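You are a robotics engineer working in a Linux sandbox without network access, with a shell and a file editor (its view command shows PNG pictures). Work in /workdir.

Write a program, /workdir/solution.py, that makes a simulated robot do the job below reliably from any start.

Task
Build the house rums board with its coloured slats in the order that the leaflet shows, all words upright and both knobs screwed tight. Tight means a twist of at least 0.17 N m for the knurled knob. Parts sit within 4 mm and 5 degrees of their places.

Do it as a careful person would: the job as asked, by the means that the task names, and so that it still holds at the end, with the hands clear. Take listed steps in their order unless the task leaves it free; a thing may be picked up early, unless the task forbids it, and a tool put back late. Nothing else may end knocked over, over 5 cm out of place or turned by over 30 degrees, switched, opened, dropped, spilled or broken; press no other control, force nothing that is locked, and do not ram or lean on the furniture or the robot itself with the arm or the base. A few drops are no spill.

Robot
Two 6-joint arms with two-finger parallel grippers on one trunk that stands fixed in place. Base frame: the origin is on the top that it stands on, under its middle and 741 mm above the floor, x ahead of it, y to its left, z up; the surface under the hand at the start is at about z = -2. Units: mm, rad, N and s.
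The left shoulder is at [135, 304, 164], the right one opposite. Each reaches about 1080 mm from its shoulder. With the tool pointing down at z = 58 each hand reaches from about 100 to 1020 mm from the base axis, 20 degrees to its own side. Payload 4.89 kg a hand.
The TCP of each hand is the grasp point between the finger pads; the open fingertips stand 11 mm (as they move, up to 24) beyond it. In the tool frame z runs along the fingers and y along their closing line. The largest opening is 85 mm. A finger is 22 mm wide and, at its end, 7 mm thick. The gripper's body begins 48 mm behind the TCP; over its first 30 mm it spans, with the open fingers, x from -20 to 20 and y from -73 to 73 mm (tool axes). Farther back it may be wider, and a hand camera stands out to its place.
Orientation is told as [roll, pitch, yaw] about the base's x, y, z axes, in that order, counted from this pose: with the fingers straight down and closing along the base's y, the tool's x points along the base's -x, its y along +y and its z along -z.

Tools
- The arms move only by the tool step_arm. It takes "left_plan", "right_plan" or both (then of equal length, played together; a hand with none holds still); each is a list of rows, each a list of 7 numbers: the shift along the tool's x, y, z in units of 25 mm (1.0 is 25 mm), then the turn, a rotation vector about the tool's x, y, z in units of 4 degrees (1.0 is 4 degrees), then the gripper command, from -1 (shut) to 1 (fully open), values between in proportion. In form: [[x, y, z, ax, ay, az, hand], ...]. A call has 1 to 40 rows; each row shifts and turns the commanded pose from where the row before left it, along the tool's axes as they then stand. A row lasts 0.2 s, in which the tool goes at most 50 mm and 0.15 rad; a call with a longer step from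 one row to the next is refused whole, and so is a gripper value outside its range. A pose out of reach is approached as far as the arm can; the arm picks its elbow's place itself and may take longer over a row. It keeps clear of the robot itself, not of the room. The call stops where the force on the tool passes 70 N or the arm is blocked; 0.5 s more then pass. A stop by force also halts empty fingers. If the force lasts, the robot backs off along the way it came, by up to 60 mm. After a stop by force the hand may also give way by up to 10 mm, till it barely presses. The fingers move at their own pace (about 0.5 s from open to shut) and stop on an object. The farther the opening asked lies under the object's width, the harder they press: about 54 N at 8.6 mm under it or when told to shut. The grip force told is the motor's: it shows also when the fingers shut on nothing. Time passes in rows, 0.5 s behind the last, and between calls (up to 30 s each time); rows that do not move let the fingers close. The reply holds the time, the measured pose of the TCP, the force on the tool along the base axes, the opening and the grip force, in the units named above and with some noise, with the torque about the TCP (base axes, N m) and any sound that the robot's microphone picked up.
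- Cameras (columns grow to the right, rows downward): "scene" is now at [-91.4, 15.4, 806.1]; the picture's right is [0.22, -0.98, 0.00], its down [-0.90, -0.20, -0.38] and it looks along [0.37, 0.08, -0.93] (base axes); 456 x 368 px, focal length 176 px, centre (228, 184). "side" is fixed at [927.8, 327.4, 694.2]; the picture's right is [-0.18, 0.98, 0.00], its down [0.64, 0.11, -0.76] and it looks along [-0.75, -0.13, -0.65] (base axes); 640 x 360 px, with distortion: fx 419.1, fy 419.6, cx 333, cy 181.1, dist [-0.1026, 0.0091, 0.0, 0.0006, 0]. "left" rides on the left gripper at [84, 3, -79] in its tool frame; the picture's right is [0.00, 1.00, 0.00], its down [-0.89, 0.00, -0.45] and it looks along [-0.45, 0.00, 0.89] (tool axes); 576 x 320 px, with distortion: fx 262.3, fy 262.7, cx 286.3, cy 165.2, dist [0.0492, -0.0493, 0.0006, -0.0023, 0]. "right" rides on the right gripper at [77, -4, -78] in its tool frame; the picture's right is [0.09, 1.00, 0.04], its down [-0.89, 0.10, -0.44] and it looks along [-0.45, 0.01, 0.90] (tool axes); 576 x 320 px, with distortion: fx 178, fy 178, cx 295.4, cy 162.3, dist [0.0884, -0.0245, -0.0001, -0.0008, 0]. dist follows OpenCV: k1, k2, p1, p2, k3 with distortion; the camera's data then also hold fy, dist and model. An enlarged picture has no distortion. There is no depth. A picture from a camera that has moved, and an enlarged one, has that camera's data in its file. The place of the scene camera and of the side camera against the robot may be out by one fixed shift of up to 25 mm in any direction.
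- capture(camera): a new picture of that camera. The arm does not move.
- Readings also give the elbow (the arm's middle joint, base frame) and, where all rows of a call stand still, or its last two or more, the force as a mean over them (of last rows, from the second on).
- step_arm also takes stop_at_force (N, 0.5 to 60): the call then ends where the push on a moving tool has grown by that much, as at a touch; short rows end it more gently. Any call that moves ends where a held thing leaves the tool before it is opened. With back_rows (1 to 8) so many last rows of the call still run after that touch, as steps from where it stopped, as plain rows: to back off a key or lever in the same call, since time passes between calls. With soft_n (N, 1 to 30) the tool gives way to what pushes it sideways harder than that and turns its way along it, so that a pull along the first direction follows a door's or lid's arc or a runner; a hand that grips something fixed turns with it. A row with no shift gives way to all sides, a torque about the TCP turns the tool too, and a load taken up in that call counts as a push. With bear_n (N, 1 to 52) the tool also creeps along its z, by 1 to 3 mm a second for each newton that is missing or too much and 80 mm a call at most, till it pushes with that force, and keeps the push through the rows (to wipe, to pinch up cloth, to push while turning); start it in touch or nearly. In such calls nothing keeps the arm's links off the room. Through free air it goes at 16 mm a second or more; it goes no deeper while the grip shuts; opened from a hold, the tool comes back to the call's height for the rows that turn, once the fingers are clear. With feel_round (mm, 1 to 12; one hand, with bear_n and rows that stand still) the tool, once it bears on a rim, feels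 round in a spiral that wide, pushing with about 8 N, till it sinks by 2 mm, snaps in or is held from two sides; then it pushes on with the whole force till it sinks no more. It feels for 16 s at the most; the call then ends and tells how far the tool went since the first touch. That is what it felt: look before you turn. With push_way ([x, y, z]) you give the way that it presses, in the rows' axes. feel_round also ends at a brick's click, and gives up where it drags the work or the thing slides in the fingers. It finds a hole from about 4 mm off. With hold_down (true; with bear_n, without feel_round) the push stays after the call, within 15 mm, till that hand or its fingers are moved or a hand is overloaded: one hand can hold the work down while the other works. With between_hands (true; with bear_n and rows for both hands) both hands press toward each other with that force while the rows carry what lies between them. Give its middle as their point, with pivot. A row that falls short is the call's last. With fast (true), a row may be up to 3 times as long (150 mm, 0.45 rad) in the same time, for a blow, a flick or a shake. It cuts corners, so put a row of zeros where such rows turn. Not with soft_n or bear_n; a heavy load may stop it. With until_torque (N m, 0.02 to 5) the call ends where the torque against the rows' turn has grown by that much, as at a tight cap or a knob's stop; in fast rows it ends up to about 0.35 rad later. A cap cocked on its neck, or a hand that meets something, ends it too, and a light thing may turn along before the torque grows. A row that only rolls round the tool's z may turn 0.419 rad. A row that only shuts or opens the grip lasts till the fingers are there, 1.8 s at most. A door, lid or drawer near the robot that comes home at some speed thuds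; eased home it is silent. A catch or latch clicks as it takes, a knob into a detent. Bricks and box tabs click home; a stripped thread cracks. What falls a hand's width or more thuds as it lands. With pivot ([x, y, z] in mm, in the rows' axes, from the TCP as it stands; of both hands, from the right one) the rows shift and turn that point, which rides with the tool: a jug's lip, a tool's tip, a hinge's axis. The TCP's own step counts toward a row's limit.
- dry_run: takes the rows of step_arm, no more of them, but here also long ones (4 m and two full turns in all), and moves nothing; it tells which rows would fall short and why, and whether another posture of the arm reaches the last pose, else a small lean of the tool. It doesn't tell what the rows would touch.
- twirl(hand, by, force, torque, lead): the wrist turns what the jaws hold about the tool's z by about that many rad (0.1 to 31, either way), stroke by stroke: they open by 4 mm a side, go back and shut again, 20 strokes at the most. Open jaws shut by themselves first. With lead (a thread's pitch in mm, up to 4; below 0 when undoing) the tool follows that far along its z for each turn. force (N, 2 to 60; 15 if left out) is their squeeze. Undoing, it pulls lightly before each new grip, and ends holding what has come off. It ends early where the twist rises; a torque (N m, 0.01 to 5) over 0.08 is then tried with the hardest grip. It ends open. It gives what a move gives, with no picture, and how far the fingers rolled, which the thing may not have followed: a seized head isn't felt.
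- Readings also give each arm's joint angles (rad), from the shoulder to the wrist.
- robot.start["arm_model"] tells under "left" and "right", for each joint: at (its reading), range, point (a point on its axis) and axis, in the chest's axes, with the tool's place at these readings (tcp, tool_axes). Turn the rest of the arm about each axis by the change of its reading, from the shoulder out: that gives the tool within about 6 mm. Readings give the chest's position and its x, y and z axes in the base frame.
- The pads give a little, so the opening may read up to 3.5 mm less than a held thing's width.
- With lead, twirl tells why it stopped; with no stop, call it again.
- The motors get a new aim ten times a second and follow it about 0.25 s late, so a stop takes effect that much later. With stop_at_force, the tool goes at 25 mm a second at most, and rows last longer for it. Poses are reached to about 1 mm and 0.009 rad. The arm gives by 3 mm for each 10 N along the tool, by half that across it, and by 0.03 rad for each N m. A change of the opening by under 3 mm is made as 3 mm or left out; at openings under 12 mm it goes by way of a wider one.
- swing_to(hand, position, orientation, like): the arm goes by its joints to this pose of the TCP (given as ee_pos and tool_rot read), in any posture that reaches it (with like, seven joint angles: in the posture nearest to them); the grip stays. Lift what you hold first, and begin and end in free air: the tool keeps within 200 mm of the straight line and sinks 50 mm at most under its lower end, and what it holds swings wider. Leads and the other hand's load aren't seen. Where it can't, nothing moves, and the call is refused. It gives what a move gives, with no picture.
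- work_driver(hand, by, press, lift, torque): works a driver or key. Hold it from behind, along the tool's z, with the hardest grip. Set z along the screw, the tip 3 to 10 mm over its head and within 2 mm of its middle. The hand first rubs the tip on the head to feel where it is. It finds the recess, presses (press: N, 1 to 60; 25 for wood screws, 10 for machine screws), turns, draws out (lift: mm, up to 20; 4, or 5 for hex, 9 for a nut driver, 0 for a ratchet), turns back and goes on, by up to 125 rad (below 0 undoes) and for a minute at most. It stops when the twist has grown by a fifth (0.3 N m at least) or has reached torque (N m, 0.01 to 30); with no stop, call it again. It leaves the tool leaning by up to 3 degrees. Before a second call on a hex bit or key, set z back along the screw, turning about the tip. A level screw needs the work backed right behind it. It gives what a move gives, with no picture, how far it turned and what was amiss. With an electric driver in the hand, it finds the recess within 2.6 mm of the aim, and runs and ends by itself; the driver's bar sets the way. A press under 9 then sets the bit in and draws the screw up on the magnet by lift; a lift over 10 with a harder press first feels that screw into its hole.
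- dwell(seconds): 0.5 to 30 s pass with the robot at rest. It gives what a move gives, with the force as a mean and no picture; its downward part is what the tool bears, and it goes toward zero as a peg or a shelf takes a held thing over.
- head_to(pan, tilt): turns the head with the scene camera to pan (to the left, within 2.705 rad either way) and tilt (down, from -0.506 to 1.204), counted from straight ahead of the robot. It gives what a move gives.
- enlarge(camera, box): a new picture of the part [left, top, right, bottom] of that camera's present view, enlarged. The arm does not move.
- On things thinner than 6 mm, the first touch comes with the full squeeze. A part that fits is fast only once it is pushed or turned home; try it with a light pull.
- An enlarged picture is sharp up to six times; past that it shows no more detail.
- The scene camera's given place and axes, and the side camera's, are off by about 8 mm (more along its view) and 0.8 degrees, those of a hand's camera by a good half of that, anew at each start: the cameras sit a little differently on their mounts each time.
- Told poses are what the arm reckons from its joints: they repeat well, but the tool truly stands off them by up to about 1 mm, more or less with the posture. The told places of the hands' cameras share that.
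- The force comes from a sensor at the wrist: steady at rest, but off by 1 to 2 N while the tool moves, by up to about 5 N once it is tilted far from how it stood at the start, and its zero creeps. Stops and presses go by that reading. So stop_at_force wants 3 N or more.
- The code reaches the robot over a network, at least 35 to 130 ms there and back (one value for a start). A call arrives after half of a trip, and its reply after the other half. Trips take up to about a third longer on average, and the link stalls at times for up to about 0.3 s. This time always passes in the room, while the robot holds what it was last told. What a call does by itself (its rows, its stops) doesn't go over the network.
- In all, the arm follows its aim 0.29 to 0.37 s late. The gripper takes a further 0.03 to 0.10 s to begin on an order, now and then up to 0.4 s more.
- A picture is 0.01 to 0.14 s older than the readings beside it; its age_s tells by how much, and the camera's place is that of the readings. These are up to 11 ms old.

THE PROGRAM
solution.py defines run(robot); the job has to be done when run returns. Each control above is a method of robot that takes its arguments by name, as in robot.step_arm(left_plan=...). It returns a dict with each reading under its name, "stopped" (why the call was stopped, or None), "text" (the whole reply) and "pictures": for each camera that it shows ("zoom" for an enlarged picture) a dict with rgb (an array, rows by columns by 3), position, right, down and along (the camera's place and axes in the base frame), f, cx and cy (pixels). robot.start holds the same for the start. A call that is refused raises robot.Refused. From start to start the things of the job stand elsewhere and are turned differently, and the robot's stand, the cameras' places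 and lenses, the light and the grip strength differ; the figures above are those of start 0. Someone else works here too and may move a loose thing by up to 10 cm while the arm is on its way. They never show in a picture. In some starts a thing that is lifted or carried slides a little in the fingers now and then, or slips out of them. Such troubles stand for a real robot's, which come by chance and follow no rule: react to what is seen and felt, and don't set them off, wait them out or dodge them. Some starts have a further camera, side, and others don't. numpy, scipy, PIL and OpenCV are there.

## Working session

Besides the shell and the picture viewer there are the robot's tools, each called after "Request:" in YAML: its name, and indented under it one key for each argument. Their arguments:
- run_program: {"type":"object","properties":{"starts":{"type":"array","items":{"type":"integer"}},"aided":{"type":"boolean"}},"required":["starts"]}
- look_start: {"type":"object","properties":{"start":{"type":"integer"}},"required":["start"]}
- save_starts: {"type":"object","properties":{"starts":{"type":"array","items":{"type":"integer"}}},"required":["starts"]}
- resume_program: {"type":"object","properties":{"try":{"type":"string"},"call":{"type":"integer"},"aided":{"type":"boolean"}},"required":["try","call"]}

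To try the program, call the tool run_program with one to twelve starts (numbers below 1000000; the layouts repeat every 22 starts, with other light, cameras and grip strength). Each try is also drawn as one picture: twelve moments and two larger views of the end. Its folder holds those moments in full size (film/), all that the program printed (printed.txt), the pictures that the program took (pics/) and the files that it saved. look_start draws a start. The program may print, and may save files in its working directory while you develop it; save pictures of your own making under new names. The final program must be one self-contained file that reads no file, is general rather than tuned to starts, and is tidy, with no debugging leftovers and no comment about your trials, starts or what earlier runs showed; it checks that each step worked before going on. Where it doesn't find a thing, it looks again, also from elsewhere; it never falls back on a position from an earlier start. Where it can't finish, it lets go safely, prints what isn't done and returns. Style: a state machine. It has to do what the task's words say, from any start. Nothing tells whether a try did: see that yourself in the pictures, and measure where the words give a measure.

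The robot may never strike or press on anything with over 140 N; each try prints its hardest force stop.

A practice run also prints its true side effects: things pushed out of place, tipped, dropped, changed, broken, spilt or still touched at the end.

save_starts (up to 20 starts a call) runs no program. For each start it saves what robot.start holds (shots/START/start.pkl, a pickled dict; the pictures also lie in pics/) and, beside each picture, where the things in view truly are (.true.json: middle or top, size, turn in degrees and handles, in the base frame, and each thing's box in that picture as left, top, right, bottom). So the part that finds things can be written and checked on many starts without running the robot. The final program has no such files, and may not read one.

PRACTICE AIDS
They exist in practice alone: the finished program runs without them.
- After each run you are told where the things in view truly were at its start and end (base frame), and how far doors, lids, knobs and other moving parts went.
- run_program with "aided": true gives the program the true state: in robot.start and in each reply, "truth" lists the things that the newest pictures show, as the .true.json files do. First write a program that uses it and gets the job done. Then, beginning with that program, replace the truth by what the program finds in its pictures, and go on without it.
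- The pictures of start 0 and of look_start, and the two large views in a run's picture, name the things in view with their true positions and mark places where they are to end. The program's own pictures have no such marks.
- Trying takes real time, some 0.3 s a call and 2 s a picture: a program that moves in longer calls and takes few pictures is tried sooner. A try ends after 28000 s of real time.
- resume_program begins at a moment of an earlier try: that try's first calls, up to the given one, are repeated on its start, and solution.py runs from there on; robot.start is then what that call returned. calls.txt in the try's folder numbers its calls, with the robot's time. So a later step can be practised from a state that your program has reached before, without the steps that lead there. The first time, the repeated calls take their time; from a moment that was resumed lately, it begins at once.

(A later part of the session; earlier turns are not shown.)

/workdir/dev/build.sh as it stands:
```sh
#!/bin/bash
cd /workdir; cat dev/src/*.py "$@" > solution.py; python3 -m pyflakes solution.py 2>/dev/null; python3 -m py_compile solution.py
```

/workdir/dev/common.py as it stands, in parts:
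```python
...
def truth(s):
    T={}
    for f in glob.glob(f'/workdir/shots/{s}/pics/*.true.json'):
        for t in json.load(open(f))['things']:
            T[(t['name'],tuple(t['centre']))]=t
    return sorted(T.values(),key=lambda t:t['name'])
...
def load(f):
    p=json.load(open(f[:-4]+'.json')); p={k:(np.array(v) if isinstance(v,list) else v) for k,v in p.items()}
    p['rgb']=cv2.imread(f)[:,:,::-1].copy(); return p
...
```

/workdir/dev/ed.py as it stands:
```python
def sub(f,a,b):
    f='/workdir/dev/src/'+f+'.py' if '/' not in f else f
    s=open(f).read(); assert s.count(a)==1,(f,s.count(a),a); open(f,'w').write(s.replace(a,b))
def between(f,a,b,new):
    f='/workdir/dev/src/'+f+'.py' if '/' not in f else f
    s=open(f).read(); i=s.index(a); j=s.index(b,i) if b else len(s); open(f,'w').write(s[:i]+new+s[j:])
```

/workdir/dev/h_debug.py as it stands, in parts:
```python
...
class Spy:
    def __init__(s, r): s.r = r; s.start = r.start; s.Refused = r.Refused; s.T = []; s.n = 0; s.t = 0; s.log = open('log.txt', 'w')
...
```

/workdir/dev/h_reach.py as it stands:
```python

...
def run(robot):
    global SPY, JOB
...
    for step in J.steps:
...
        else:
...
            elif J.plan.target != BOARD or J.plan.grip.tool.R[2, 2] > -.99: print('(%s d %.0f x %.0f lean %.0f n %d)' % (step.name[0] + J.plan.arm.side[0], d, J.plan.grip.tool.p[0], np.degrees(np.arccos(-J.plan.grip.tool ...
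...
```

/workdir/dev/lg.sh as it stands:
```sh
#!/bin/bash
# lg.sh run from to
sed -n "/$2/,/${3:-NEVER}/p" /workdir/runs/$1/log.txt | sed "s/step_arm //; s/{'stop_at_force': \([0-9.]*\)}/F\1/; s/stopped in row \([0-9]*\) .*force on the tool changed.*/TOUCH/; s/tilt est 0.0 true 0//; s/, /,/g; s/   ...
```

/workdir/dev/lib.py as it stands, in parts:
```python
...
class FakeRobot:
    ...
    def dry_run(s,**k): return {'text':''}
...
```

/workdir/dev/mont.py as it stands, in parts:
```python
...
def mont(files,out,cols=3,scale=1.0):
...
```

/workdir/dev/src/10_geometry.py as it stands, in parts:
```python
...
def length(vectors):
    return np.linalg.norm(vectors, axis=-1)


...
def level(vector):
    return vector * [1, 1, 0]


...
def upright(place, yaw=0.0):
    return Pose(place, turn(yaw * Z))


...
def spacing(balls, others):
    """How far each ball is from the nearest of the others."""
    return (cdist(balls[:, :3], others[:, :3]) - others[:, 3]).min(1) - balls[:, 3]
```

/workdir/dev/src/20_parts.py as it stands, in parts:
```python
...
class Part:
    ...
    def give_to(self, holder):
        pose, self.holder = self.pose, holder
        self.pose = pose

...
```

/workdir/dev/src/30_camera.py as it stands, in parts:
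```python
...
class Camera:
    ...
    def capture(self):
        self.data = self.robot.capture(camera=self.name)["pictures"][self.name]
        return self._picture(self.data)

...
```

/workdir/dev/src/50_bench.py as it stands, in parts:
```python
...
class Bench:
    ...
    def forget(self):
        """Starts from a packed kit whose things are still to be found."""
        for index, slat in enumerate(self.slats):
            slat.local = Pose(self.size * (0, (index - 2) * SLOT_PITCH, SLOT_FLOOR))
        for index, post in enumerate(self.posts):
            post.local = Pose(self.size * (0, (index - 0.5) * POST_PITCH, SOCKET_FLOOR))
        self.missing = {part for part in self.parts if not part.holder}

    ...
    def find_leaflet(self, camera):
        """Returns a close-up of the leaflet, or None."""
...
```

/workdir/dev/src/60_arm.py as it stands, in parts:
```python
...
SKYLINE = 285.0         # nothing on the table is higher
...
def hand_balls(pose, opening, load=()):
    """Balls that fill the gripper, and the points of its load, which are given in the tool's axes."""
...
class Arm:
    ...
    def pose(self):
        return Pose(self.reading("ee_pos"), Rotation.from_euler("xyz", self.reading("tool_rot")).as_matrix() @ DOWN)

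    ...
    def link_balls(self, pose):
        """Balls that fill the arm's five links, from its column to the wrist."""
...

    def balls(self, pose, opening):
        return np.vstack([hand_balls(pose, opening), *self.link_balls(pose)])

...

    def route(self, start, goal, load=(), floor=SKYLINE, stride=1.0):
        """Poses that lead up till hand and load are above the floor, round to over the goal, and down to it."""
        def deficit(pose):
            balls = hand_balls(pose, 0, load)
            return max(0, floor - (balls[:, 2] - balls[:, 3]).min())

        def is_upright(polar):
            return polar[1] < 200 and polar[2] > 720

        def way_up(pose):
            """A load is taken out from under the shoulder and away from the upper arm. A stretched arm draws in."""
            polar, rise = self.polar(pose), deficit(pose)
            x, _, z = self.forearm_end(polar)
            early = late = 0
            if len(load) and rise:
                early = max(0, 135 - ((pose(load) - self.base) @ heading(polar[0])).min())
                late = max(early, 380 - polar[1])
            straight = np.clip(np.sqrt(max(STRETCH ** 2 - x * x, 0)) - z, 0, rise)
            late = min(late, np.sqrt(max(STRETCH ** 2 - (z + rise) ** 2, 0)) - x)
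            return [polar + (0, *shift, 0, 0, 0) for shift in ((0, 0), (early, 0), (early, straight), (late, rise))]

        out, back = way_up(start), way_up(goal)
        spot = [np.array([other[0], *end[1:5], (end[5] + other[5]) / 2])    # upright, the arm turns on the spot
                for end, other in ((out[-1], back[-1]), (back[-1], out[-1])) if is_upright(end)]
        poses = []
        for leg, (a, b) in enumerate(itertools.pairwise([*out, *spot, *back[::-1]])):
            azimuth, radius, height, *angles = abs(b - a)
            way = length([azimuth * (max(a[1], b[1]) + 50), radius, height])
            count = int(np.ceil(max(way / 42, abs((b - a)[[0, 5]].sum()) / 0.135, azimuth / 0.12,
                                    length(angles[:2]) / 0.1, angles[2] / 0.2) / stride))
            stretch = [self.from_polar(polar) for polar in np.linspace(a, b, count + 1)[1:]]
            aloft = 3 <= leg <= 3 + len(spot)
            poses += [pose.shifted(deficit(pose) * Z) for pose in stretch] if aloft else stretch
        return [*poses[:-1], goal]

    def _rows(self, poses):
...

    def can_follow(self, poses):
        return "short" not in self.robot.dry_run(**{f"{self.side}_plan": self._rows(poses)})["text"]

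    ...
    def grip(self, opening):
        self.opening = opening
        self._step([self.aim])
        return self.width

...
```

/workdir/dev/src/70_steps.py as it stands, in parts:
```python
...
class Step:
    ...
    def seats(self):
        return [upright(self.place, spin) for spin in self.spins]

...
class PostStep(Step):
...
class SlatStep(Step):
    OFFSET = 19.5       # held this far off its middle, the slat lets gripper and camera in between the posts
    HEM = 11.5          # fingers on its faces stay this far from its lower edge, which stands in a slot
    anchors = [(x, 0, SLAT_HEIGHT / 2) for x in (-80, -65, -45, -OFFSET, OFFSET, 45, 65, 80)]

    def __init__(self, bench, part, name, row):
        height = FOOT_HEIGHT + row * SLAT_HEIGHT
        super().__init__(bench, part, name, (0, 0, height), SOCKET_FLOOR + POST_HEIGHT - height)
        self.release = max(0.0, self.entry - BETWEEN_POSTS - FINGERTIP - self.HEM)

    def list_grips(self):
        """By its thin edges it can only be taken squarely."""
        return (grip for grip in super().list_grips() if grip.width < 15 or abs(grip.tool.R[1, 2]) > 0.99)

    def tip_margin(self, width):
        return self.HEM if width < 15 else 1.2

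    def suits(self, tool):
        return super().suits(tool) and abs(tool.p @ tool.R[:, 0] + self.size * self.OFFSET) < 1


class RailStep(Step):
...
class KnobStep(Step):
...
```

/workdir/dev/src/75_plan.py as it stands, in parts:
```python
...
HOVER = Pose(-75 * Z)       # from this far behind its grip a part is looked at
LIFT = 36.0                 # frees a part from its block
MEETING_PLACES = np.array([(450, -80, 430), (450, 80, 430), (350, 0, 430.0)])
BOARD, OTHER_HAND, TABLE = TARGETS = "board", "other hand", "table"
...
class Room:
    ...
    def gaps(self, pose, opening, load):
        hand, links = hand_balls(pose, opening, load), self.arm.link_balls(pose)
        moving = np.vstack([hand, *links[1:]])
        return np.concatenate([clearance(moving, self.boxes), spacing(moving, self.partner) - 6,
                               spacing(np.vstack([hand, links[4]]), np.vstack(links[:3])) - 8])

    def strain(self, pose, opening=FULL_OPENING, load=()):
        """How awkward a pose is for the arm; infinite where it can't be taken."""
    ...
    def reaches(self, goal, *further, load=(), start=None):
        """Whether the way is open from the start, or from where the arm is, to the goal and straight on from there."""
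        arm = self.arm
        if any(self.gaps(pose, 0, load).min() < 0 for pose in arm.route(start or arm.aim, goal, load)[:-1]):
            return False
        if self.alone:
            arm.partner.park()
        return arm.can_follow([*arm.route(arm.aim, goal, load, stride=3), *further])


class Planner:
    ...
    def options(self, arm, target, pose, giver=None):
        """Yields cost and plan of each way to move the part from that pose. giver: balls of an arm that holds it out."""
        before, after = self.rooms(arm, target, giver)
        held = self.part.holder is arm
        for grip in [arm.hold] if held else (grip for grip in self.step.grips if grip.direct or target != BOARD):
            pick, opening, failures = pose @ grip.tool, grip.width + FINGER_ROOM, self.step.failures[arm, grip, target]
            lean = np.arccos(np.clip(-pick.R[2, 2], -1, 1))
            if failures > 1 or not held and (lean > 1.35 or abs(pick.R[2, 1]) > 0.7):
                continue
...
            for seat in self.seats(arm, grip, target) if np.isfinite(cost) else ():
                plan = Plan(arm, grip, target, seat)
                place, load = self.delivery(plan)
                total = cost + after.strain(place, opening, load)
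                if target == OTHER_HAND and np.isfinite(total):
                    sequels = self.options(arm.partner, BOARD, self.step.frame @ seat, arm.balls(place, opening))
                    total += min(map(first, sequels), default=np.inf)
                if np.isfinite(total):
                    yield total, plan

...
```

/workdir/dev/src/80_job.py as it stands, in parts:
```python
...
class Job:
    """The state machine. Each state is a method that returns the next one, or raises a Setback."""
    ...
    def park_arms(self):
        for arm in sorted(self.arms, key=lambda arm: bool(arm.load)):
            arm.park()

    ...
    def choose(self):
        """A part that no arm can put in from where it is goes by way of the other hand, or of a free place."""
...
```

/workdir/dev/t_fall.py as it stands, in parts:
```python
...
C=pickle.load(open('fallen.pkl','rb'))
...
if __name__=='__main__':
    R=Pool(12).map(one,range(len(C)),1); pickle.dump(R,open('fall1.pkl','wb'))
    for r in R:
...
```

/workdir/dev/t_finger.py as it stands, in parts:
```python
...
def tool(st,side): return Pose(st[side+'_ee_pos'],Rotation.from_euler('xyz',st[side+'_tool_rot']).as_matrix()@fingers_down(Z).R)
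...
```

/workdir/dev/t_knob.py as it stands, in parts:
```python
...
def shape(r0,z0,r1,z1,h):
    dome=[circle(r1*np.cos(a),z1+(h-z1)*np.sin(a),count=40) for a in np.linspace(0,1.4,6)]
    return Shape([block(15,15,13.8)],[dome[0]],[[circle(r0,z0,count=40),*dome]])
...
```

```bash
cd /workdir/dev && python - <<'EOF'
from ed import *
sub('75_plan','LIFT = 50.0','LIFT = 36.0')
sub('70_steps','(-65, -45, -OFFSET, OFFSET, 45, 65)','(-80, -65, -45, -OFFSET, OFFSET, 45, 65, 80)')
sub('75_plan','cost = 0 if held else 3 * (lean + failures) + before.strain(pick, opening)','''lever = length(level(pose(self.part.size * self.part.shape.core.mean(0)) - pick(12 * Z)))
            cost = 0 if held else 3 * (lean + failures) + (lever / 55) ** 4 + before.strain(pick, opening)''')
open('h_reach.py','w').write('''

def setup(J):
    B = J.bench; J.park_arms(); SPY.head_to(pan=0.0, tilt=1.15); SPY.capture(camera='scene'); T = SPY.T
    def get(n): return [t for t in T if n in t['name']]
    def tp(t): return upright([*t['centre'][:2], t['foot_top_z'][0]], np.radians(t['yaw']))
    F = get('foot')[0]; B.size[:] = F['size'][0] / 244.8; B.table = F['foot_top_z'][0]; B.forget(); B.find_leaflet(J.head)
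    for ps, n in (([B.foot], 'foot'), ([B.rail], 'rail'), ([B.slat_block], 'slat block'), ([B.post_block], 'post block'), (B.slats, ' slat'), (B.posts, 'grooved'), (B.knobs, 'knob')):
        for p, t in zip(ps, get(n)): p.pose = tp(t); B.missing.discard(p); p.label = t['name'][:4]
    J.steps = [PostStep(B, p, f"post {i + 1}", 2 * i - 1) for i, p in enumerate(B.posts)]
    J.steps += [SlatStep(B, s, f"slat {i + 1}", i) for i, s in enumerate(sorted(B.slats, key=lambda s: length(s.pose.p - J.arms[1].base)))]
    J.steps += [RailStep(B, B.rail, "rail")] + [KnobStep(B, k, f"knob {i + 1}", B.posts[i]) for i, k in enumerate(B.knobs)]
def run(robot):
    global SPY, JOB
    SPY = Spy(robot); J = JOB = Job.__new__(Job); J.__init__(SPY); B = J.bench; setup(J); print('table', B.table, end=' ')
    for step in J.steps:
        if step.part in B.missing: print(step.name, 'unseen', end='; ')
        else:
            n = SPY.n; d = min(length(level(step.part.pose.p - a.base)) for a in J.arms)
            if J.choose() == J.make_room: print(step.name, 'NONE d %.0f' % d, end='; ')
            elif J.plan.target != BOARD or J.plan.grip.tool.R[2, 2] > -.99: print('(%s d %.0f x %.0f lean %.0f n %d)' % (step.name[0] + J.plan.arm.side[0], d, J.plan.grip.tool.p[0], np.degrees(np.arccos(-J.plan.grip.tool.R[2, 2])), SPY.n - n), end=' ')
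        step.part.give_to(B.foot); step.part.pose = step.frame @ step.seats[0]; step.done = True
''')
EOF
bash build.sh dev/h_debug.py dev/h_reach.py; python -c "
from common import *
print([[t['foot_top_z'][0] for t in truth(s) if 'foot' in t['name']][0] for s in range(40)])"
```

```text
[-2.0, -8.0, -7.0, -3.0, -3.0, -4.0, -2.0, -2.0, -2.0, -7.0, -8.0, -7.0, -5.0, -2.0, -6.0, -6.0, -2.0, -7.0, -7.0, -8.0, -5.0, -7.0, -2.0, -8.0, -7.0, -3.0, -3.0, -4.0, -2.0, -2.0, -2.0, -7.0, -8.0, -7.0, -5.0, -2.0, -6.0, -6.0, -2.0, -7.0]
```

Request:
run_program:
  starts: [1,23,35,5,20]
  aided: true

```text
start 1: the program ran to its end; ended at 23 s after 32 calls; force stops 0; side effects: none; picture: runs/028_start1/film.png
truly, at the start (base frame, mm): board foot middle [309.0, 111.0, 12.0], turned 75.0 degrees; grooved post middle [245.0, -95.0, 108.0], turned 72.0 degrees; grooved post middle [311.0, -116.0, 108.0], turned 75.0 degrees; mint slat middle [222.0, 405.0, 13.0], turned 88.0 degrees; hibiscus slat middle [306.0, 402.0, 13.0], turned -92.0 degrees; coffee slat middle [264.0, 404.0, 13.0], turned 88.0 degrees; banana slat middle [179.0, 406.0, 13.0], turned 88.0 degrees; coconut slat middle [348.0, 401.0, 13.0], turned -92.0 degrees; title rail middle [110.0, 65.0, 6.0], turned 81.0 degrees; knurled knob middle [81.0, -204.0, 1.0], turned -178.0 degrees; knurled knob middle [285.0, -273.0, 1.0], turned 55.0 degrees; leaflet middle [553.0, 75.0, 115.0], turned -98.0 degrees; post block middle [278.0, -105.0, 9.0], turned -108.0 degrees
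truly, at the end (base frame, mm): board foot middle [309.0, 111.0, 12.0], turned 75.0 degrees; grooved post middle [245.0, -95.0, 108.0], turned 72.0 degrees; grooved post middle [311.0, -116.0, 108.0], turned 75.0 degrees; mint slat middle [222.0, 405.0, 13.0], turned 88.0 degrees; hibiscus slat middle [306.0, 402.0, 13.0], turned -92.0 degrees; coffee slat middle [264.0, 404.0, 13.0], turned 88.0 degrees; banana slat middle [179.0, 406.0, 13.0], turned 88.0 degrees; coconut slat middle [348.0, 401.0, 13.0], turned -92.0 degrees; title rail middle [110.0, 65.0, 6.0], turned 81.0 degrees; knurled knob middle [81.0, -204.0, 1.0], turned -178.0 degrees; knurled knob middle [285.0, -273.0, 1.0], turned 55.0 degrees
table -8.0 slat 1 other hand; (sl d 120 x -87 lean 45 n 5) slat 2 other hand; (sl d 163 x -72 lean 45 n 2)

start 23: the program ran to its end; ended at 25 s after 32 calls; force stops 0; side effects: none; picture: runs/028_start23/film.png
truly, at the start (base frame, mm): board foot middle [309.0, 111.0, 12.0], turned 75.0 degrees; grooved post middle [245.0, -95.0, 108.0], turned 72.0 degrees; grooved post middle [311.0, -116.0, 108.0], turned 75.0 degrees; mint slat middle [222.0, 405.0, 13.0], turned 88.0 degrees; hibiscus slat middle [306.0, 402.0, 13.0], turned -92.0 degrees; coffee slat middle [264.0, 404.0, 13.0], turned 88.0 degrees; banana slat middle [179.0, 407.0, 13.0], turned 88.0 degrees; coconut slat middle [348.0, 401.0, 13.0], turned -92.0 degrees; title rail middle [110.0, 65.0, 6.0], turned 81.0 degrees; knurled knob middle [81.0, -204.0, 1.0], turned -178.0 degrees; knurled knob middle [285.0, -273.0, 1.0], turned 55.0 degrees; leaflet middle [553.0, 75.0, 115.0], turned -98.0 degrees; post block middle [278.0, -105.0, 9.0], turned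 -108.0 degrees
truly, at the end (base frame, mm): board foot middle [309.0, 111.0, 12.0], turned 75.0 degrees; grooved post middle [245.0, -95.0, 108.0], turned 72.0 degrees; grooved post middle [311.0, -116.0, 108.0], turned 75.0 degrees; mint slat middle [222.0, 405.0, 13.0], turned 88.0 degrees; hibiscus slat middle [306.0, 402.0, 13.0], turned -92.0 degrees; coffee slat middle [264.0, 404.0, 13.0], turned 88.0 degrees; banana slat middle [179.0, 407.0, 13.0], turned 88.0 degrees; coconut slat middle [348.0, 401.0, 13.0], turned -92.0 degrees; title rail middle [110.0, 65.0, 6.0], turned 81.0 degrees; knurled knob middle [81.0, -204.0, 1.0], turned -178.0 degrees; knurled knob middle [285.0, -273.0, 1.0], turned 55.0 degrees
table -8.0 slat 1 other hand; (sl d 120 x -87 lean 45 n 5) slat 2 other hand; (sl d 163 x -72 lean 45 n 2)

start 35: the program ran to its end; ended at 26 s after 40 calls; force stops 0; side effects: none; picture: runs/028_start35/film.png
truly, at the start (base frame, mm): board foot middle [250.0, 52.0, 19.0], turned -88.0 degrees; grooved post middle [334.0, -143.0, 120.0], turned 56.0 degrees; grooved post middle [395.0, -184.0, 120.0], turned -124.0 degrees; hibiscus slat middle [224.0, 416.0, 20.0], turned 71.0 degrees; mint slat middle [182.0, 430.0, 20.0], turned 71.0 degrees; banana slat middle [267.0, 402.0, 20.0], turned 71.0 degrees; coconut slat middle [309.0, 388.0, 20.0], turned 71.0 degrees; coffee slat middle [351.0, 373.0, 20.0], turned 71.0 degrees; title rail middle [393.0, 69.0, 13.0], turned 61.0 degrees; knurled knob middle [125.0, -194.0, 8.0], turned -138.0 degrees; knurled knob middle [156.0, 56.0, 8.0], turned 99.0 degrees; leaflet middle [645.0, 57.0, 127.0], turned -86.0 degrees; post block middle [364.0, -164.0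, 16.0], turned -124.0 degrees
truly, at the end (base frame, mm): board foot middle [250.0, 52.0, 19.0], turned -88.0 degrees; grooved post middle [334.0, -143.0, 120.0], turned 56.0 degrees; grooved post middle [395.0, -184.0, 120.0], turned -124.0 degrees; hibiscus slat middle [224.0, 416.0, 20.0], turned 71.0 degrees; mint slat middle [182.0, 430.0, 20.0], turned 71.0 degrees; banana slat middle [267.0, 402.0, 20.0], turned 71.0 degrees; coconut slat middle [309.0, 388.0, 20.0], turned 71.0 degrees; coffee slat middle [351.0, 373.0, 20.0], turned 71.0 degrees; title rail middle [393.0, 69.0, 13.0], turned 61.0 degrees; knurled knob middle [125.0, -194.0, 8.0], turned -138.0 degrees; knurled knob middle [156.0, 56.0, 8.0], turned 99.0 degrees
table -2.0 slat 1 other hand; (sl d 122 x 78 lean 60 n 2) slat 2 other hand; (sl d 164 x 78 lean 60 n 2) slat 3 other hand; (sl d 208 x 78 lean 60 n 2) knob 1 table; (kr d 235 x -7 lean 15 n 13)

start 5: the program ran to its end; ended at 20 s after 29 calls; force stops 0; side effects: none; picture: runs/028_start5/film.png
truly, at the start (base frame, mm): board foot middle [170.0, 25.0, 17.0], turned -93.0 degrees; grooved post middle [346.0, -120.0, 118.0], turned 49.0 degrees; grooved post middle [401.0, -167.0, 118.0], turned -131.0 degrees; banana slat middle [289.0, 303.0, 18.0], turned 97.0 degrees; coffee slat middle [333.0, 308.0, 18.0], turned 97.0 degrees; coconut slat middle [201.0, 293.0, 18.0], turned 97.0 degrees; hibiscus slat middle [245.0, 298.0, 18.0], turned 97.0 degrees; mint slat middle [377.0, 313.0, 18.0], turned 97.0 degrees; title rail middle [402.0, 44.0, 11.0], turned -101.0 degrees; knurled knob middle [213.0, -367.0, 5.0], turned 69.0 degrees; knurled knob middle [347.0, -299.0, 5.0], turned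 84.0 degrees; leaflet middle [632.0, -58.0, 123.0], turned -92.0 degrees; post block middle [373.0, -143.0, 14.0], turned -131.0 degrees; slat block middle [289.0, 303.0, 4.0], turned -83.0 degrees
truly, at the end (base frame, mm): board foot middle [170.0, 25.0, 17.0], turned -93.0 degrees; grooved post middle [346.0, -120.0, 118.0], turned 49.0 degrees; grooved post middle [401.0, -167.0, 118.0], turned -131.0 degrees; banana slat middle [289.0, 303.0, 18.0], turned 97.0 degrees; coffee slat middle [333.0, 308.0, 18.0], turned 97.0 degrees; coconut slat middle [201.0, 293.0, 18.0], turned 97.0 degrees; hibiscus slat middle [245.0, 298.0, 18.0], turned 97.0 degrees; mint slat middle [377.0, 313.0, 18.0], turned 97.0 degrees; title rail middle [402.0, 44.0, 11.0], turned -101.0 degrees; knurled knob middle [213.0, -367.0, 5.0], turned 69.0 degrees; knurled knob middle [347.0, -299.0, 5.0], turned 84.0 degrees
table -4.0 knob 1 table; (kl d 162 x 7 lean 15 n 2)

start 20: the program ran to its end; ended at 29 s after 127 calls; force stops 0; side effects: none; picture: runs/028_start20/film.png
truly, at the start (base frame, mm): board foot middle [212.0, -18.0, 15.0], turned -90.0 degrees; grooved post middle [185.0, -223.0, 111.0], turned 97.0 degrees; grooved post middle [254.0, -215.0, 111.0], turned -83.0 degrees; mint slat middle [312.0, 314.0, 16.0], turned -48.0 degrees; coffee slat middle [281.0, 286.0, 16.0], turned -48.0 degrees; coconut slat middle [375.0, 372.0, 16.0], turned 132.0 degrees; banana slat middle [343.0, 343.0, 16.0], turned -48.0 degrees; hibiscus slat middle [250.0, 257.0, 16.0], turned -48.0 degrees; title rail middle [4.0, 173.0, 9.0], turned 71.0 degrees; knurled knob middle [367.0, -242.0, 4.0], turned -124.0 degrees; knurled knob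 middle [91.0, 9.0, 4.0], turned 127.0 degrees; leaflet middle [551.0, 26.0, 129.0], turned -100.0 degrees
truly, at the end (base frame, mm): board foot middle [212.0, -18.0, 15.0], turned -90.0 degrees; grooved post middle [185.0, -223.0, 111.0], turned 97.0 degrees; grooved post middle [254.0, -215.0, 111.0], turned -83.0 degrees; mint slat middle [312.0, 314.0, 16.0], turned -48.0 degrees; coffee slat middle [281.0, 286.0, 16.0], turned -48.0 degrees; coconut slat middle [375.0, 372.0, 16.0], turned 132.0 degrees; banana slat middle [343.0, 343.0, 16.0], turned -48.0 degrees; hibiscus slat middle [250.0, 257.0, 16.0], turned -48.0 degrees; title rail middle [4.0, 173.0, 9.0], turned 71.0 degrees; knurled knob middle [367.0, -242.0, 4.0], turned -124.0 degrees; knurled knob middle [91.0, 9.0, 4.0], turned 127.0 degrees
table -5.0 rail NONE d 253;
```

```bash
cd /workdir/dev && W=200 ./lg.sh 022_start20 "== choose rail" "== carry" | grep -v "refine\|search" | tail -9; grep dry_run ../runs/028_start20/log.txt | sed 's/.*dry_run \(.\).*(row [0-9]*: \([^;]*\); short by \([0-9.]*\).*/\1 \2 \3/' | awk '{print $1,$NF,$(NF-1)}' | tr '\n' ';' | cut -c1-1500; grep plan ../runs/028_start20/log.txt | tail -5 | cut -c1-200
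```

```text
== choose rail call 263 t 383
 #264 r [-129.1,-283.9,659.8] [-0.001,-0.002,1.899] [-0.1,-0.5,-0.2] [0.07,-0.02,0.0] 85.3
== approach rail call 267 t 389
 #268 l [3.3,172.5,97.7] [0.001,-0.002,1.241] [-0.5,-0.8,1.1] [0.12,-0.07,0.01] 44.1
== grasp rail call 270 t 396
 #271 l F5 [3.1,172.2,22.2] [0.002,0.0,1.237] [-0.6,-1.5,0.2] [0.22,-0.1,0.01] 44.1
 #274 l [3.0,172.3,22.3] [0.0,0.002,1.239] [-0.8,-0.6,0.3] [0.02,-0.11,0.0] 25.2
 #275 l [2.7,172.3,58.6] [0.002,0.0,1.237] [-0.9,-1.0,-0.8] [0.14,-0.14,0.01] 25.2
== carry rail call 275 t 404
l 40.0 body;
   plan board cpu 0.2 None
   plan other hand cpu 0.1 None
   plan table cpu 3.7 None
   plan board cpu 0.2 right at [ 0.   0.  26.5] x [ 0. -1.  0.] z [ 0.  0. -1.] seat [212.   68.1 210.5] polar [  1.  493.5 318.1   0.    0.    0. ]
   plan board cpu 0.2 left at [ 0.   0.  26.5] x [ 0. -1.  0.] z [ 0.  0. -1.] seat [ 212.  -104.1  210.5] polar [ -1.  529.  318.1   0.    0.   -0. ]
```

```bash
cd /workdir/dev && python - <<'EOF'
from ed import *
A='60_arm'
sub(A,'''    def route(self, start, goal, load=(), floor=SKYLINE, stride=1.0):
''','''    def route(self, start, goal, load=(), floor=SKYLINE, wide=False):
''')
sub(A,'"""A load is taken out from under the shoulder and away from the upper arm. A stretched arm draws in."""','"""The wide way leads out from under the shoulder, and away from the upper arm. A stretched arm draws in."""')
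sub(A,'if len(load) and rise:','if wide and rise:')
sub(A,'angles[2] / 0.2) / stride))','angles[2] / 0.2)))')
sub(A,'''        return [*poses[:-1], goal]
''','''        if len(load) and not wide and any(self.own_gaps(pose, hand_balls(pose, 0, load)).min() < 28 for pose in poses):
            return self.route(start, goal, load, floor, wide=True)
        return [*poses[:-1], goal]
''')
sub(A,'''    def balls(self, pose, opening):''','''    def own_gaps(self, pose, balls):
        """How far the balls are from the arm's column, upper arm and forearm."""
        return spacing(balls, np.vstack(self.link_balls(pose)[:3]))

    def balls(self, pose, opening):''')
sub(A,'''    def can_follow(self, poses):
        return "short" not in self.robot.dry_run(**{f"{self.side}_plan": self._rows(poses)})["text"]''',
'''    def can_follow(self, route, *further):
        poses = [*route[::-1 - len(route) // 36][::-1], *further]
        return "short" not in self.robot.dry_run(**{f"{self.side}_plan": self._rows(poses)})["text"]''')
sub('75_plan','arm.can_follow([*arm.route(arm.aim, goal, load, stride=3), *further])','arm.can_follow(arm.route(arm.aim, goal, load), *further)')
sub('75_plan','spacing(np.vstack([hand, links[4]]), np.vstack(links[:3])) - 8','self.arm.own_gaps(pose, np.vstack([hand, links[4]])) - 8')
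EOF
bash build.sh dev/h_debug.py dev/h_reach.py; W=200 ./lg.sh 027_start12 "== recover slat 5" "call 317" | head -48
```

```text
== recover slat 5 call 266 t 398
 #267 r [291.7,168.2,319.8] [-0.002,0.002,1.494] [-1.1,0.1,0.5] [0.0,-0.15,-0.02] 0.0
DROP slat from [290. 151. 299.] []
 #269 r [291.7,168.2,319.7] [-0.002,0.002,1.494] [-0.8,-0.3,0.3] [0.04,-0.11,-0.02] 18.7
 #270 r [291.3,167.6,395.4] [-0.002,0.002,1.494] [-0.4,-0.4,0.1] [0.06,-0.07,-0.03] 18.7
== survey slat 5 call 270 t 403
 #271 r [-128.7,-283.3,660.0] [-0.002,-0.005,1.899] [0.3,-0.7,0.0] [0.12,0.06,-0.01] 18.7
 refine foot 0.76 moved [-0.1 0.5 0.] [0. 0. 0.2] ERR [-0.5 0.3 1.1] yaw -0.6 boar
 refine slat block 0.82 moved [0.7 -0.3 0.] [0. 0. 0.] 
 refine post block 0.89 moved [-0.6 1.6 0.] [0. 0. -0.3] 
 refine rail 0.90 moved [0.7 0.7 0.] [0. 0. -0.1] ERR [-0. 0.3 0.3] yaw -0.5 titl
 refine knob 0.79 moved [-1.4 -1. 0.] [0. 0. 0.2] ERR [-3. 0.5 -1.1] yaw -39.8 knur
 refine knob 0.78 moved [-2.8 -1.2 0.] [0. 0. -0.1] ERR [-1.6 -0.2 -1.1] yaw 67.1 knur
 recall slat 0.00 moved [0. 0. 0.] [0. 0. 0.] ERR [152.3 9. 165.2] yaw -2.4 tilt est 0.1 true 0 coco
 search slat 0.84 moved [-110.8 95.9 -0.3] [-1.7 0. 84.3] ERR [17.9 73.1 -13.2] yaw -2.7 tilt est 1.5 true 0 coff
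 search slat 0.73 moved [72.4 -24.4 -2.1] [-1.7 -1.5 86.2] ERR [0.5 -1.2 -0.8] yaw -0.8 tilt est 2.1 true 0 coff
 search slat 0.73 moved [-141.9 -210.7 -0.5] [0.7 3. 78.9] ERR [-22.2 176.9 -8.9] yaw -8.0 tilt est 2.9 true 0 hibi
 search slat 0.92 moved [20.6 -2. -29.] [-5.2 79.3 3.9] ERR [25.3 -34. -155.2] yaw -7.7 tilt est 84.1 true 0 hibi
 search slat 0.69 moved [73.4 -0.8 -167.8] [-2.7 85.2 -0.9] ERR [10.1 -9.2 -19.2] yaw -1.8 tilt est 88.7 true 0 coff
 search slat 0.81 moved [-119.2 2. 236.8] [-5. 79.6 4.5] ERR [-21. 9.5 -160.2] yaw -7.3 tilt est 83.8 true 0 hibi
== locate slat 5 call 276 t 408
== examine slat 5 call 276 t 408
 #278 l [86.9,101.9,173.6] [0.0,-0.396,-0.709] [-0.5,0.8,-0.9] [-0.18,-0.11,0.0] 85.0
 #281 l [214.4,77.4,172.7] [0.0,-0.403,-2.803] [0.3,-0.2,0.4] [0.06,0.03,0.0] 85.0
 identify slat 1.00 moved [1.5 3.9 -0.] [1.9 0. 0.3] ERR [26.7 -35.9 -154.1] yaw -7.6 tilt est 86.0 true 0 hibi
== choose slat 5 call 283 t 428
 plan board cpu 0.0 None
 #284 l [-128.8,284.9,659.5] [0.0,-0.004,-1.897] [-0.8,0.4,-0.2] [-0.05,-0.11,0.0] 85.0
 plan other hand cpu 0.8 right at [62.9 21.8 14.2] x [-1. 0. 0.] z [0. -1. 0.] seat [450. 80. 415.8] polar [0.9 384.1 269. -1.6 -0.2 1.6]
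== approach slat 5 call 286 t 435
 #287 r [149.9,117.5,98.7] [-0.072,0.0,1.384] [-0.7,1.3,0.7] [-0.17,-0.08,-0.03] 48.0
 refine slat 0.90 moved [0.6 -0.1 1.1] [-0. 0. 0.] ERR [27.4 -35.9 -153.] yaw -7.6 tilt est 86.0 true 0 hibi
== grasp slat 5 call 288 t 441
 #289 r F5 [156.1,117.0,24.5] [-0.072,-0.002,1.384] [-0.5,0.0,0.6] [0.01,-0.07,0.0] 48.0
 refine slat 0.97 moved [-0. -0.1 0.8] [-0. 0.1 0.] ERR [27.7 -36. -152.2] yaw -7.5 tilt est 86.0 true 0 hibi
 #291 r [156.0,117.0,24.9] [-0.07,-0.002,1.384] [-0.3,-0.5,1.7] [0.19,0.08,0.0] 25.0
 #292 r [155.9,116.7,74.0] [-0.07,-0.004,1.384] [-0.3,0.4,-0.1] [0.02,-0.04,-0.03] 25.0
== carry slat 5 call 292 t 449
== hand_over slat 5 call 292 t 449
 #293 r [392.5,115.1,429.2] [-1.569,-0.004,2.267] [5.2,-3.0,-0.5] [0.02,0.11,0.78] 25.0
 inhand slat ['0.63','0.31'] moved [-0.1 3.6 -0.2] [0. 0. -1.5] ERR [-34.6 -174.6 295.2] yaw 40.3 tilt est 0.3 true 0 coco
 #296 r [394.6,116.2,429.8] [-1.569,0.007,2.295] [5.6,-3.1,-0.8] [0.04,0.08,0.84] 25.0
 plan board cpu 0.0 left at [-18.9 0. 35.5] x [1. 0. 0.] z [0. 0. -1.] seat [287.6 -1.5 149.4] polar [-0.8 477. 265.9 0. 0. -0.8]
== approach slat 5 call 297 t 456
 #298 l [463.0,67.5,526.5] [-0.002,-0.002,-0.874] [-0.6,0.4,-0.4] [-0.08,-0.08,-0.01] 25.7
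 refine slat 0.23 moved [1. 0. 0.] [-0. 0. 0.5] ERR [-43.1 -177.3 296.] yaw 42.4 tilt est 0.4 true 0 coco
!! Setback('the slat is not where it should be')
== recover slat 5 call 299 t 461
```

Request:
run_program:
  starts: [20,1,13,0]
  aided: true

```text
start 20: the program ran to its end; ended at 20 s after 33 calls; force stops 0; side effects: none; picture: runs/029_start20/film.png
truly, at the start (base frame, mm): board foot middle [212.0, -18.0, 15.0], turned -90.0 degrees; grooved post middle [185.0, -223.0, 111.0], turned 97.0 degrees; grooved post middle [254.0, -215.0, 111.0], turned -83.0 degrees; mint slat middle [312.0, 314.0, 16.0], turned -48.0 degrees; coffee slat middle [281.0, 286.0, 16.0], turned -48.0 degrees; coconut slat middle [375.0, 372.0, 16.0], turned 132.0 degrees; banana slat middle [343.0, 343.0, 16.0], turned -48.0 degrees; hibiscus slat middle [250.0, 257.0, 16.0], turned -48.0 degrees; title rail middle [4.0, 173.0, 9.0], turned 71.0 degrees; knurled knob middle [367.0, -242.0, 4.0], turned -124.0 degrees; knurled knob middle [91.0, 9.0, 4.0], turned 127.0 degrees; leaflet middle [551.0, 26.0, 129.0], turned -100.0 degrees
truly, at the end (base frame, mm): board foot middle [212.0, -18.0, 15.0], turned -90.0 degrees; grooved post middle [185.0, -223.0, 111.0], turned 97.0 degrees; grooved post middle [254.0, -215.0, 111.0], turned -83.0 degrees; mint slat middle [312.0, 314.0, 16.0], turned -48.0 degrees; coffee slat middle [281.0, 286.0, 16.0], turned -48.0 degrees; coconut slat middle [375.0, 372.0, 16.0], turned 132.0 degrees; banana slat middle [343.0, 343.0, 16.0], turned -48.0 degrees; hibiscus slat middle [250.0, 257.0, 16.0], turned -48.0 degrees; title rail middle [4.0, 173.0, 9.0], turned 71.0 degrees; knurled knob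 middle [367.0, -242.0, 4.0], turned -124.0 degrees; knurled knob middle [91.0, 9.0, 4.0], turned 127.0 degrees
table -5.0

start 1: the program ran to its end; ended at 24 s after 32 calls; force stops 0; side effects: none; picture: runs/029_start1/film.png
truly, at the start (base frame, mm): board foot middle [309.0, 111.0, 12.0], turned 75.0 degrees; grooved post middle [245.0, -95.0, 108.0], turned 72.0 degrees; grooved post middle [311.0, -116.0, 108.0], turned 75.0 degrees; mint slat middle [222.0, 405.0, 13.0], turned 88.0 degrees; hibiscus slat middle [306.0, 402.0, 13.0], turned -92.0 degrees; coffee slat middle [264.0, 404.0, 13.0], turned 88.0 degrees; banana slat middle [179.0, 406.0, 13.0], turned 88.0 degrees; coconut slat middle [348.0, 401.0, 13.0], turned -92.0 degrees; title rail middle [110.0, 65.0, 6.0], turned 81.0 degrees; knurled knob middle [81.0, -204.0, 1.0], turned -178.0 degrees; knurled knob middle [285.0, -273.0, 1.0], turned 55.0 degrees; leaflet middle [553.0, 75.0, 115.0], turned -98.0 degrees; post block middle [278.0, -105.0, 9.0], turned -108.0 degrees
truly, at the end (base frame, mm): board foot middle [309.0, 111.0, 12.0], turned 75.0 degrees; grooved post middle [245.0, -95.0, 108.0], turned 72.0 degrees; grooved post middle [311.0, -116.0, 108.0], turned 75.0 degrees; mint slat middle [222.0, 405.0, 13.0], turned 88.0 degrees; hibiscus slat middle [306.0, 402.0, 13.0], turned -92.0 degrees; coffee slat middle [264.0, 404.0, 13.0], turned 88.0 degrees; banana slat middle [179.0, 406.0, 13.0], turned 88.0 degrees; coconut slat middle [348.0, 401.0, 13.0], turned -92.0 degrees; title rail middle [110.0, 65.0, 6.0], turned 81.0 degrees; knurled knob middle [81.0, -204.0, 1.0], turned -178.0 degrees; knurled knob middle [285.0, -273.0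, 1.0], turned 55.0 degrees
table -8.0 slat 1 other hand; (sl d 120 x -87 lean 45 n 5) slat 2 other hand; (sl d 163 x -72 lean 45 n 2)

start 13: the program ran to its end; ended at 27 s after 29 calls; force stops 0; side effects: none; picture: runs/029_start13/film.png
truly, at the start (base frame, mm): board foot middle [250.0, 52.0, 19.0], turned -88.0 degrees; grooved post middle [334.0, -143.0, 120.0], turned 56.0 degrees; grooved post middle [395.0, -184.0, 120.0], turned -124.0 degrees; hibiscus slat middle [224.0, 416.0, 20.0], turned 71.0 degrees; mint slat middle [182.0, 430.0, 20.0], turned 71.0 degrees; banana slat middle [267.0, 402.0, 20.0], turned 71.0 degrees; coconut slat middle [309.0, 388.0, 20.0], turned 71.0 degrees; coffee slat middle [351.0, 373.0, 20.0], turned 71.0 degrees; title rail middle [393.0, 69.0, 13.0], turned 61.0 degrees; knurled knob middle [125.0, -194.0, 8.0], turned -138.0 degrees; knurled knob middle [156.0, 56.0, 8.0], turned 99.0 degrees; leaflet middle [645.0, 57.0, 127.0], turned -86.0 degrees; post block middle [364.0, -164.0, 16.0], turned -124.0 degrees
truly, at the end (base frame, mm): board foot middle [250.0, 52.0, 19.0], turned -88.0 degrees; grooved post middle [334.0, -143.0, 120.0], turned 56.0 degrees; grooved post middle [395.0, -184.0, 120.0], turned -124.0 degrees; hibiscus slat middle [224.0, 416.0, 20.0], turned 71.0 degrees; mint slat middle [182.0, 430.0, 20.0], turned 71.0 degrees; banana slat middle [267.0, 402.0, 20.0], turned 71.0 degrees; coconut slat middle [309.0, 388.0, 20.0], turned 71.0 degrees; coffee slat middle [351.0, 373.0, 20.0], turned 71.0 degrees; title rail middle [393.0, 69.0, 13.0], turned 61.0 degrees; knurled knob middle [125.0, -194.0, 8.0], turned -138.0 degrees; knurled knob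 middle [156.0, 56.0, 8.0], turned 99.0 degrees
table -2.0 slat 1 other hand; (sl d 122 x 78 lean 60 n 2) slat 2 other hand; (sl d 164 x 78 lean 60 n 2) slat 3 other hand; (sl d 208 x 78 lean 60 n 2) knob 1 table; (kr d 235 x -7 lean 15 n 2)

start 0: the program ran to its end; ended at 20 s after 29 calls; force stops 0; side effects: none; picture: runs/029_start0/film.png
truly, at the start (base frame, mm): board foot middle [329.0, 148.0, 18.0], turned 171.0 degrees; grooved post middle [304.0, -142.0, 112.0], turned 79.0 degrees; grooved post middle [371.0, -155.0, 112.0], turned -101.0 degrees; banana slat middle [323.0, 397.0, 19.0], turned -82.0 degrees; coffee slat middle [447.0, 414.0, 19.0], turned 98.0 degrees; coconut slat middle [488.0, 420.0, 19.0], turned 98.0 degrees; mint slat middle [364.0, 402.0, 19.0], turned -82.0 degrees; hibiscus slat middle [405.0, 408.0, 19.0], turned 98.0 degrees; title rail middle [33.0, 135.0, 12.0], turned 149.0 degrees; knurled knob middle [462.0, -12.0, 7.0], turned -138.0 degrees; knurled knob middle [215.0, 26.0, 7.0], turned -76.0 degrees; leaflet middle [658.0, 135.0, 133.0], turned -91.0 degrees; post block middle [338.0, -148.0, 15.0], turned -101.0 degrees; slat block middle [405.0, 408.0, 5.0], turned -82.0 degrees
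truly, at the end (base frame, mm): board foot middle [329.0, 148.0, 18.0], turned 171.0 degrees; grooved post middle [304.0, -142.0, 112.0], turned 79.0 degrees; grooved post middle [371.0, -155.0, 112.0], turned -101.0 degrees; banana slat middle [323.0, 397.0, 19.0], turned -82.0 degrees; coffee slat middle [447.0, 414.0, 19.0], turned 98.0 degrees; coconut slat middle [488.0, 420.0, 19.0], turned 98.0 degrees; mint slat middle [364.0, 402.0, 19.0], turned -82.0 degrees; hibiscus slat middle [405.0, 408.0, 19.0], turned 98.0 degrees; title rail middle [33.0, 135.0, 12.0], turned 149.0 degrees; knurled knob middle [462.0, -12.0, 7.0], turned -138.0 degrees; knurled knob middle [215.0, 26.0, 7.0], turned -76.0 degrees
table -2.0 (rl d 286 x -3 lean 15 n 2)
```

```bash
cd /workdir/dev && cat > t.py <<'EOF'
from t_fall import *
R=pickle.load(open('fall1.pkl','rb')); ims=[]
for r in R:
    if not r[1] or r[5]>15:
        c=C[r[0]]; print(r[4][:110])
        im=cv2.imdecode(c['views'][0]['png'],1)[:,:,::-1].copy(); im=cv2.resize(im,(300,240),interpolation=cv2.INTER_AREA); cv2.putText(im,str(r[0])+c['state'][6:],(3,12),0,.45,(0,255,255)); ims.append(im)
mont(ims,'m.png',6,1)
EOF
python t.py
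```

```text
0 start0 post 1 groo tilt 16 found 1 merit 0.51 hue 0.17 err [118. 529. -86.] up [0. 1. 0.] t 7
1 start0 post 2 groo tilt 0 found 1 merit 0.54 hue 0.10 err [117. 528. -86.] up [0. 1. 0.] t 7
2 start0 slat 1 bana tilt 90 found 0 merit -0.83 hue 1.26 err [ -16. -199.  284.] up [0. 0. 1.] t 8
6 start11 post 1 groo tilt 0 found 1 merit 0.70 hue 0.08 err [-63. 164. -67.] up [0. 1. 0.] t 7
7 start11 post 2 groo tilt 90 found 1 merit 0.70 hue 0.10 err [-63. 164. -66.] up [0. 1. 0.] t 7
12 start14 post 1 groo tilt 0 found 0 merit -0.54 hue 0.90 err [123. 293. 283.] up [0. 0. 1.] t 7
13 start14 post 2 groo tilt 101 found 1 merit 0.52 hue 0.22 err [ 27. -19.  20.] up [0. 1. 0.] t 7
37 start18 slat 5 hibi tilt 0 found 0 merit -0.64 hue 1.00 err [ -6. -12. 254.] up [0. 0. 1.] t 8
47 start21 post 1 groo tilt 104 found 1 merit 0.57 hue 0.12 err [126. 234. -66.] up [0. 1. 0.] t 7
54 start3 slat 2 hibi tilt 90 found 1 merit 0.74 hue 0.12 err [-14.  -9.  23.] up [0. 1. 0.] t 8
55 start3 slat 3 coco tilt 90 found 1 merit 0.77 hue 0.15 err [-212. -227.   29.] up [0. 1. 0.] t 8
59 start4 slat 1 mint tilt 92 found 0 merit -0.12 hue 0.45 err [-206. -376.  292.] up [0. 0. 1.] t 8
61 start4 slat 4 bana tilt 0 found 1 merit 0.69 hue 0.30 err [ 13.   9. -15.] up [0. 0. 1.] t 8
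64 start5 post 1 groo tilt 90 found 1 merit 0.56 hue 0.29 err [  2. -41.   8.] up [0. 1. 0.] t 7
71 start6 slat 1 bana tilt 90 found 0 merit -0.78 hue 1.19 err [ -62. -158.  292.] up [0. 0. 1.] t 8
72 start6 slat 2 coff tilt 88 found 0 merit -0.34 hue 0.68 err [ -44. -190.  280.] up [0. 0. 1.] t 8
74 start6 slat 4 hibi tilt 0 found 0 merit -0.62 hue 0.94 err [ 118. -247.  273.] up [0. 0. 1.] t 8
```

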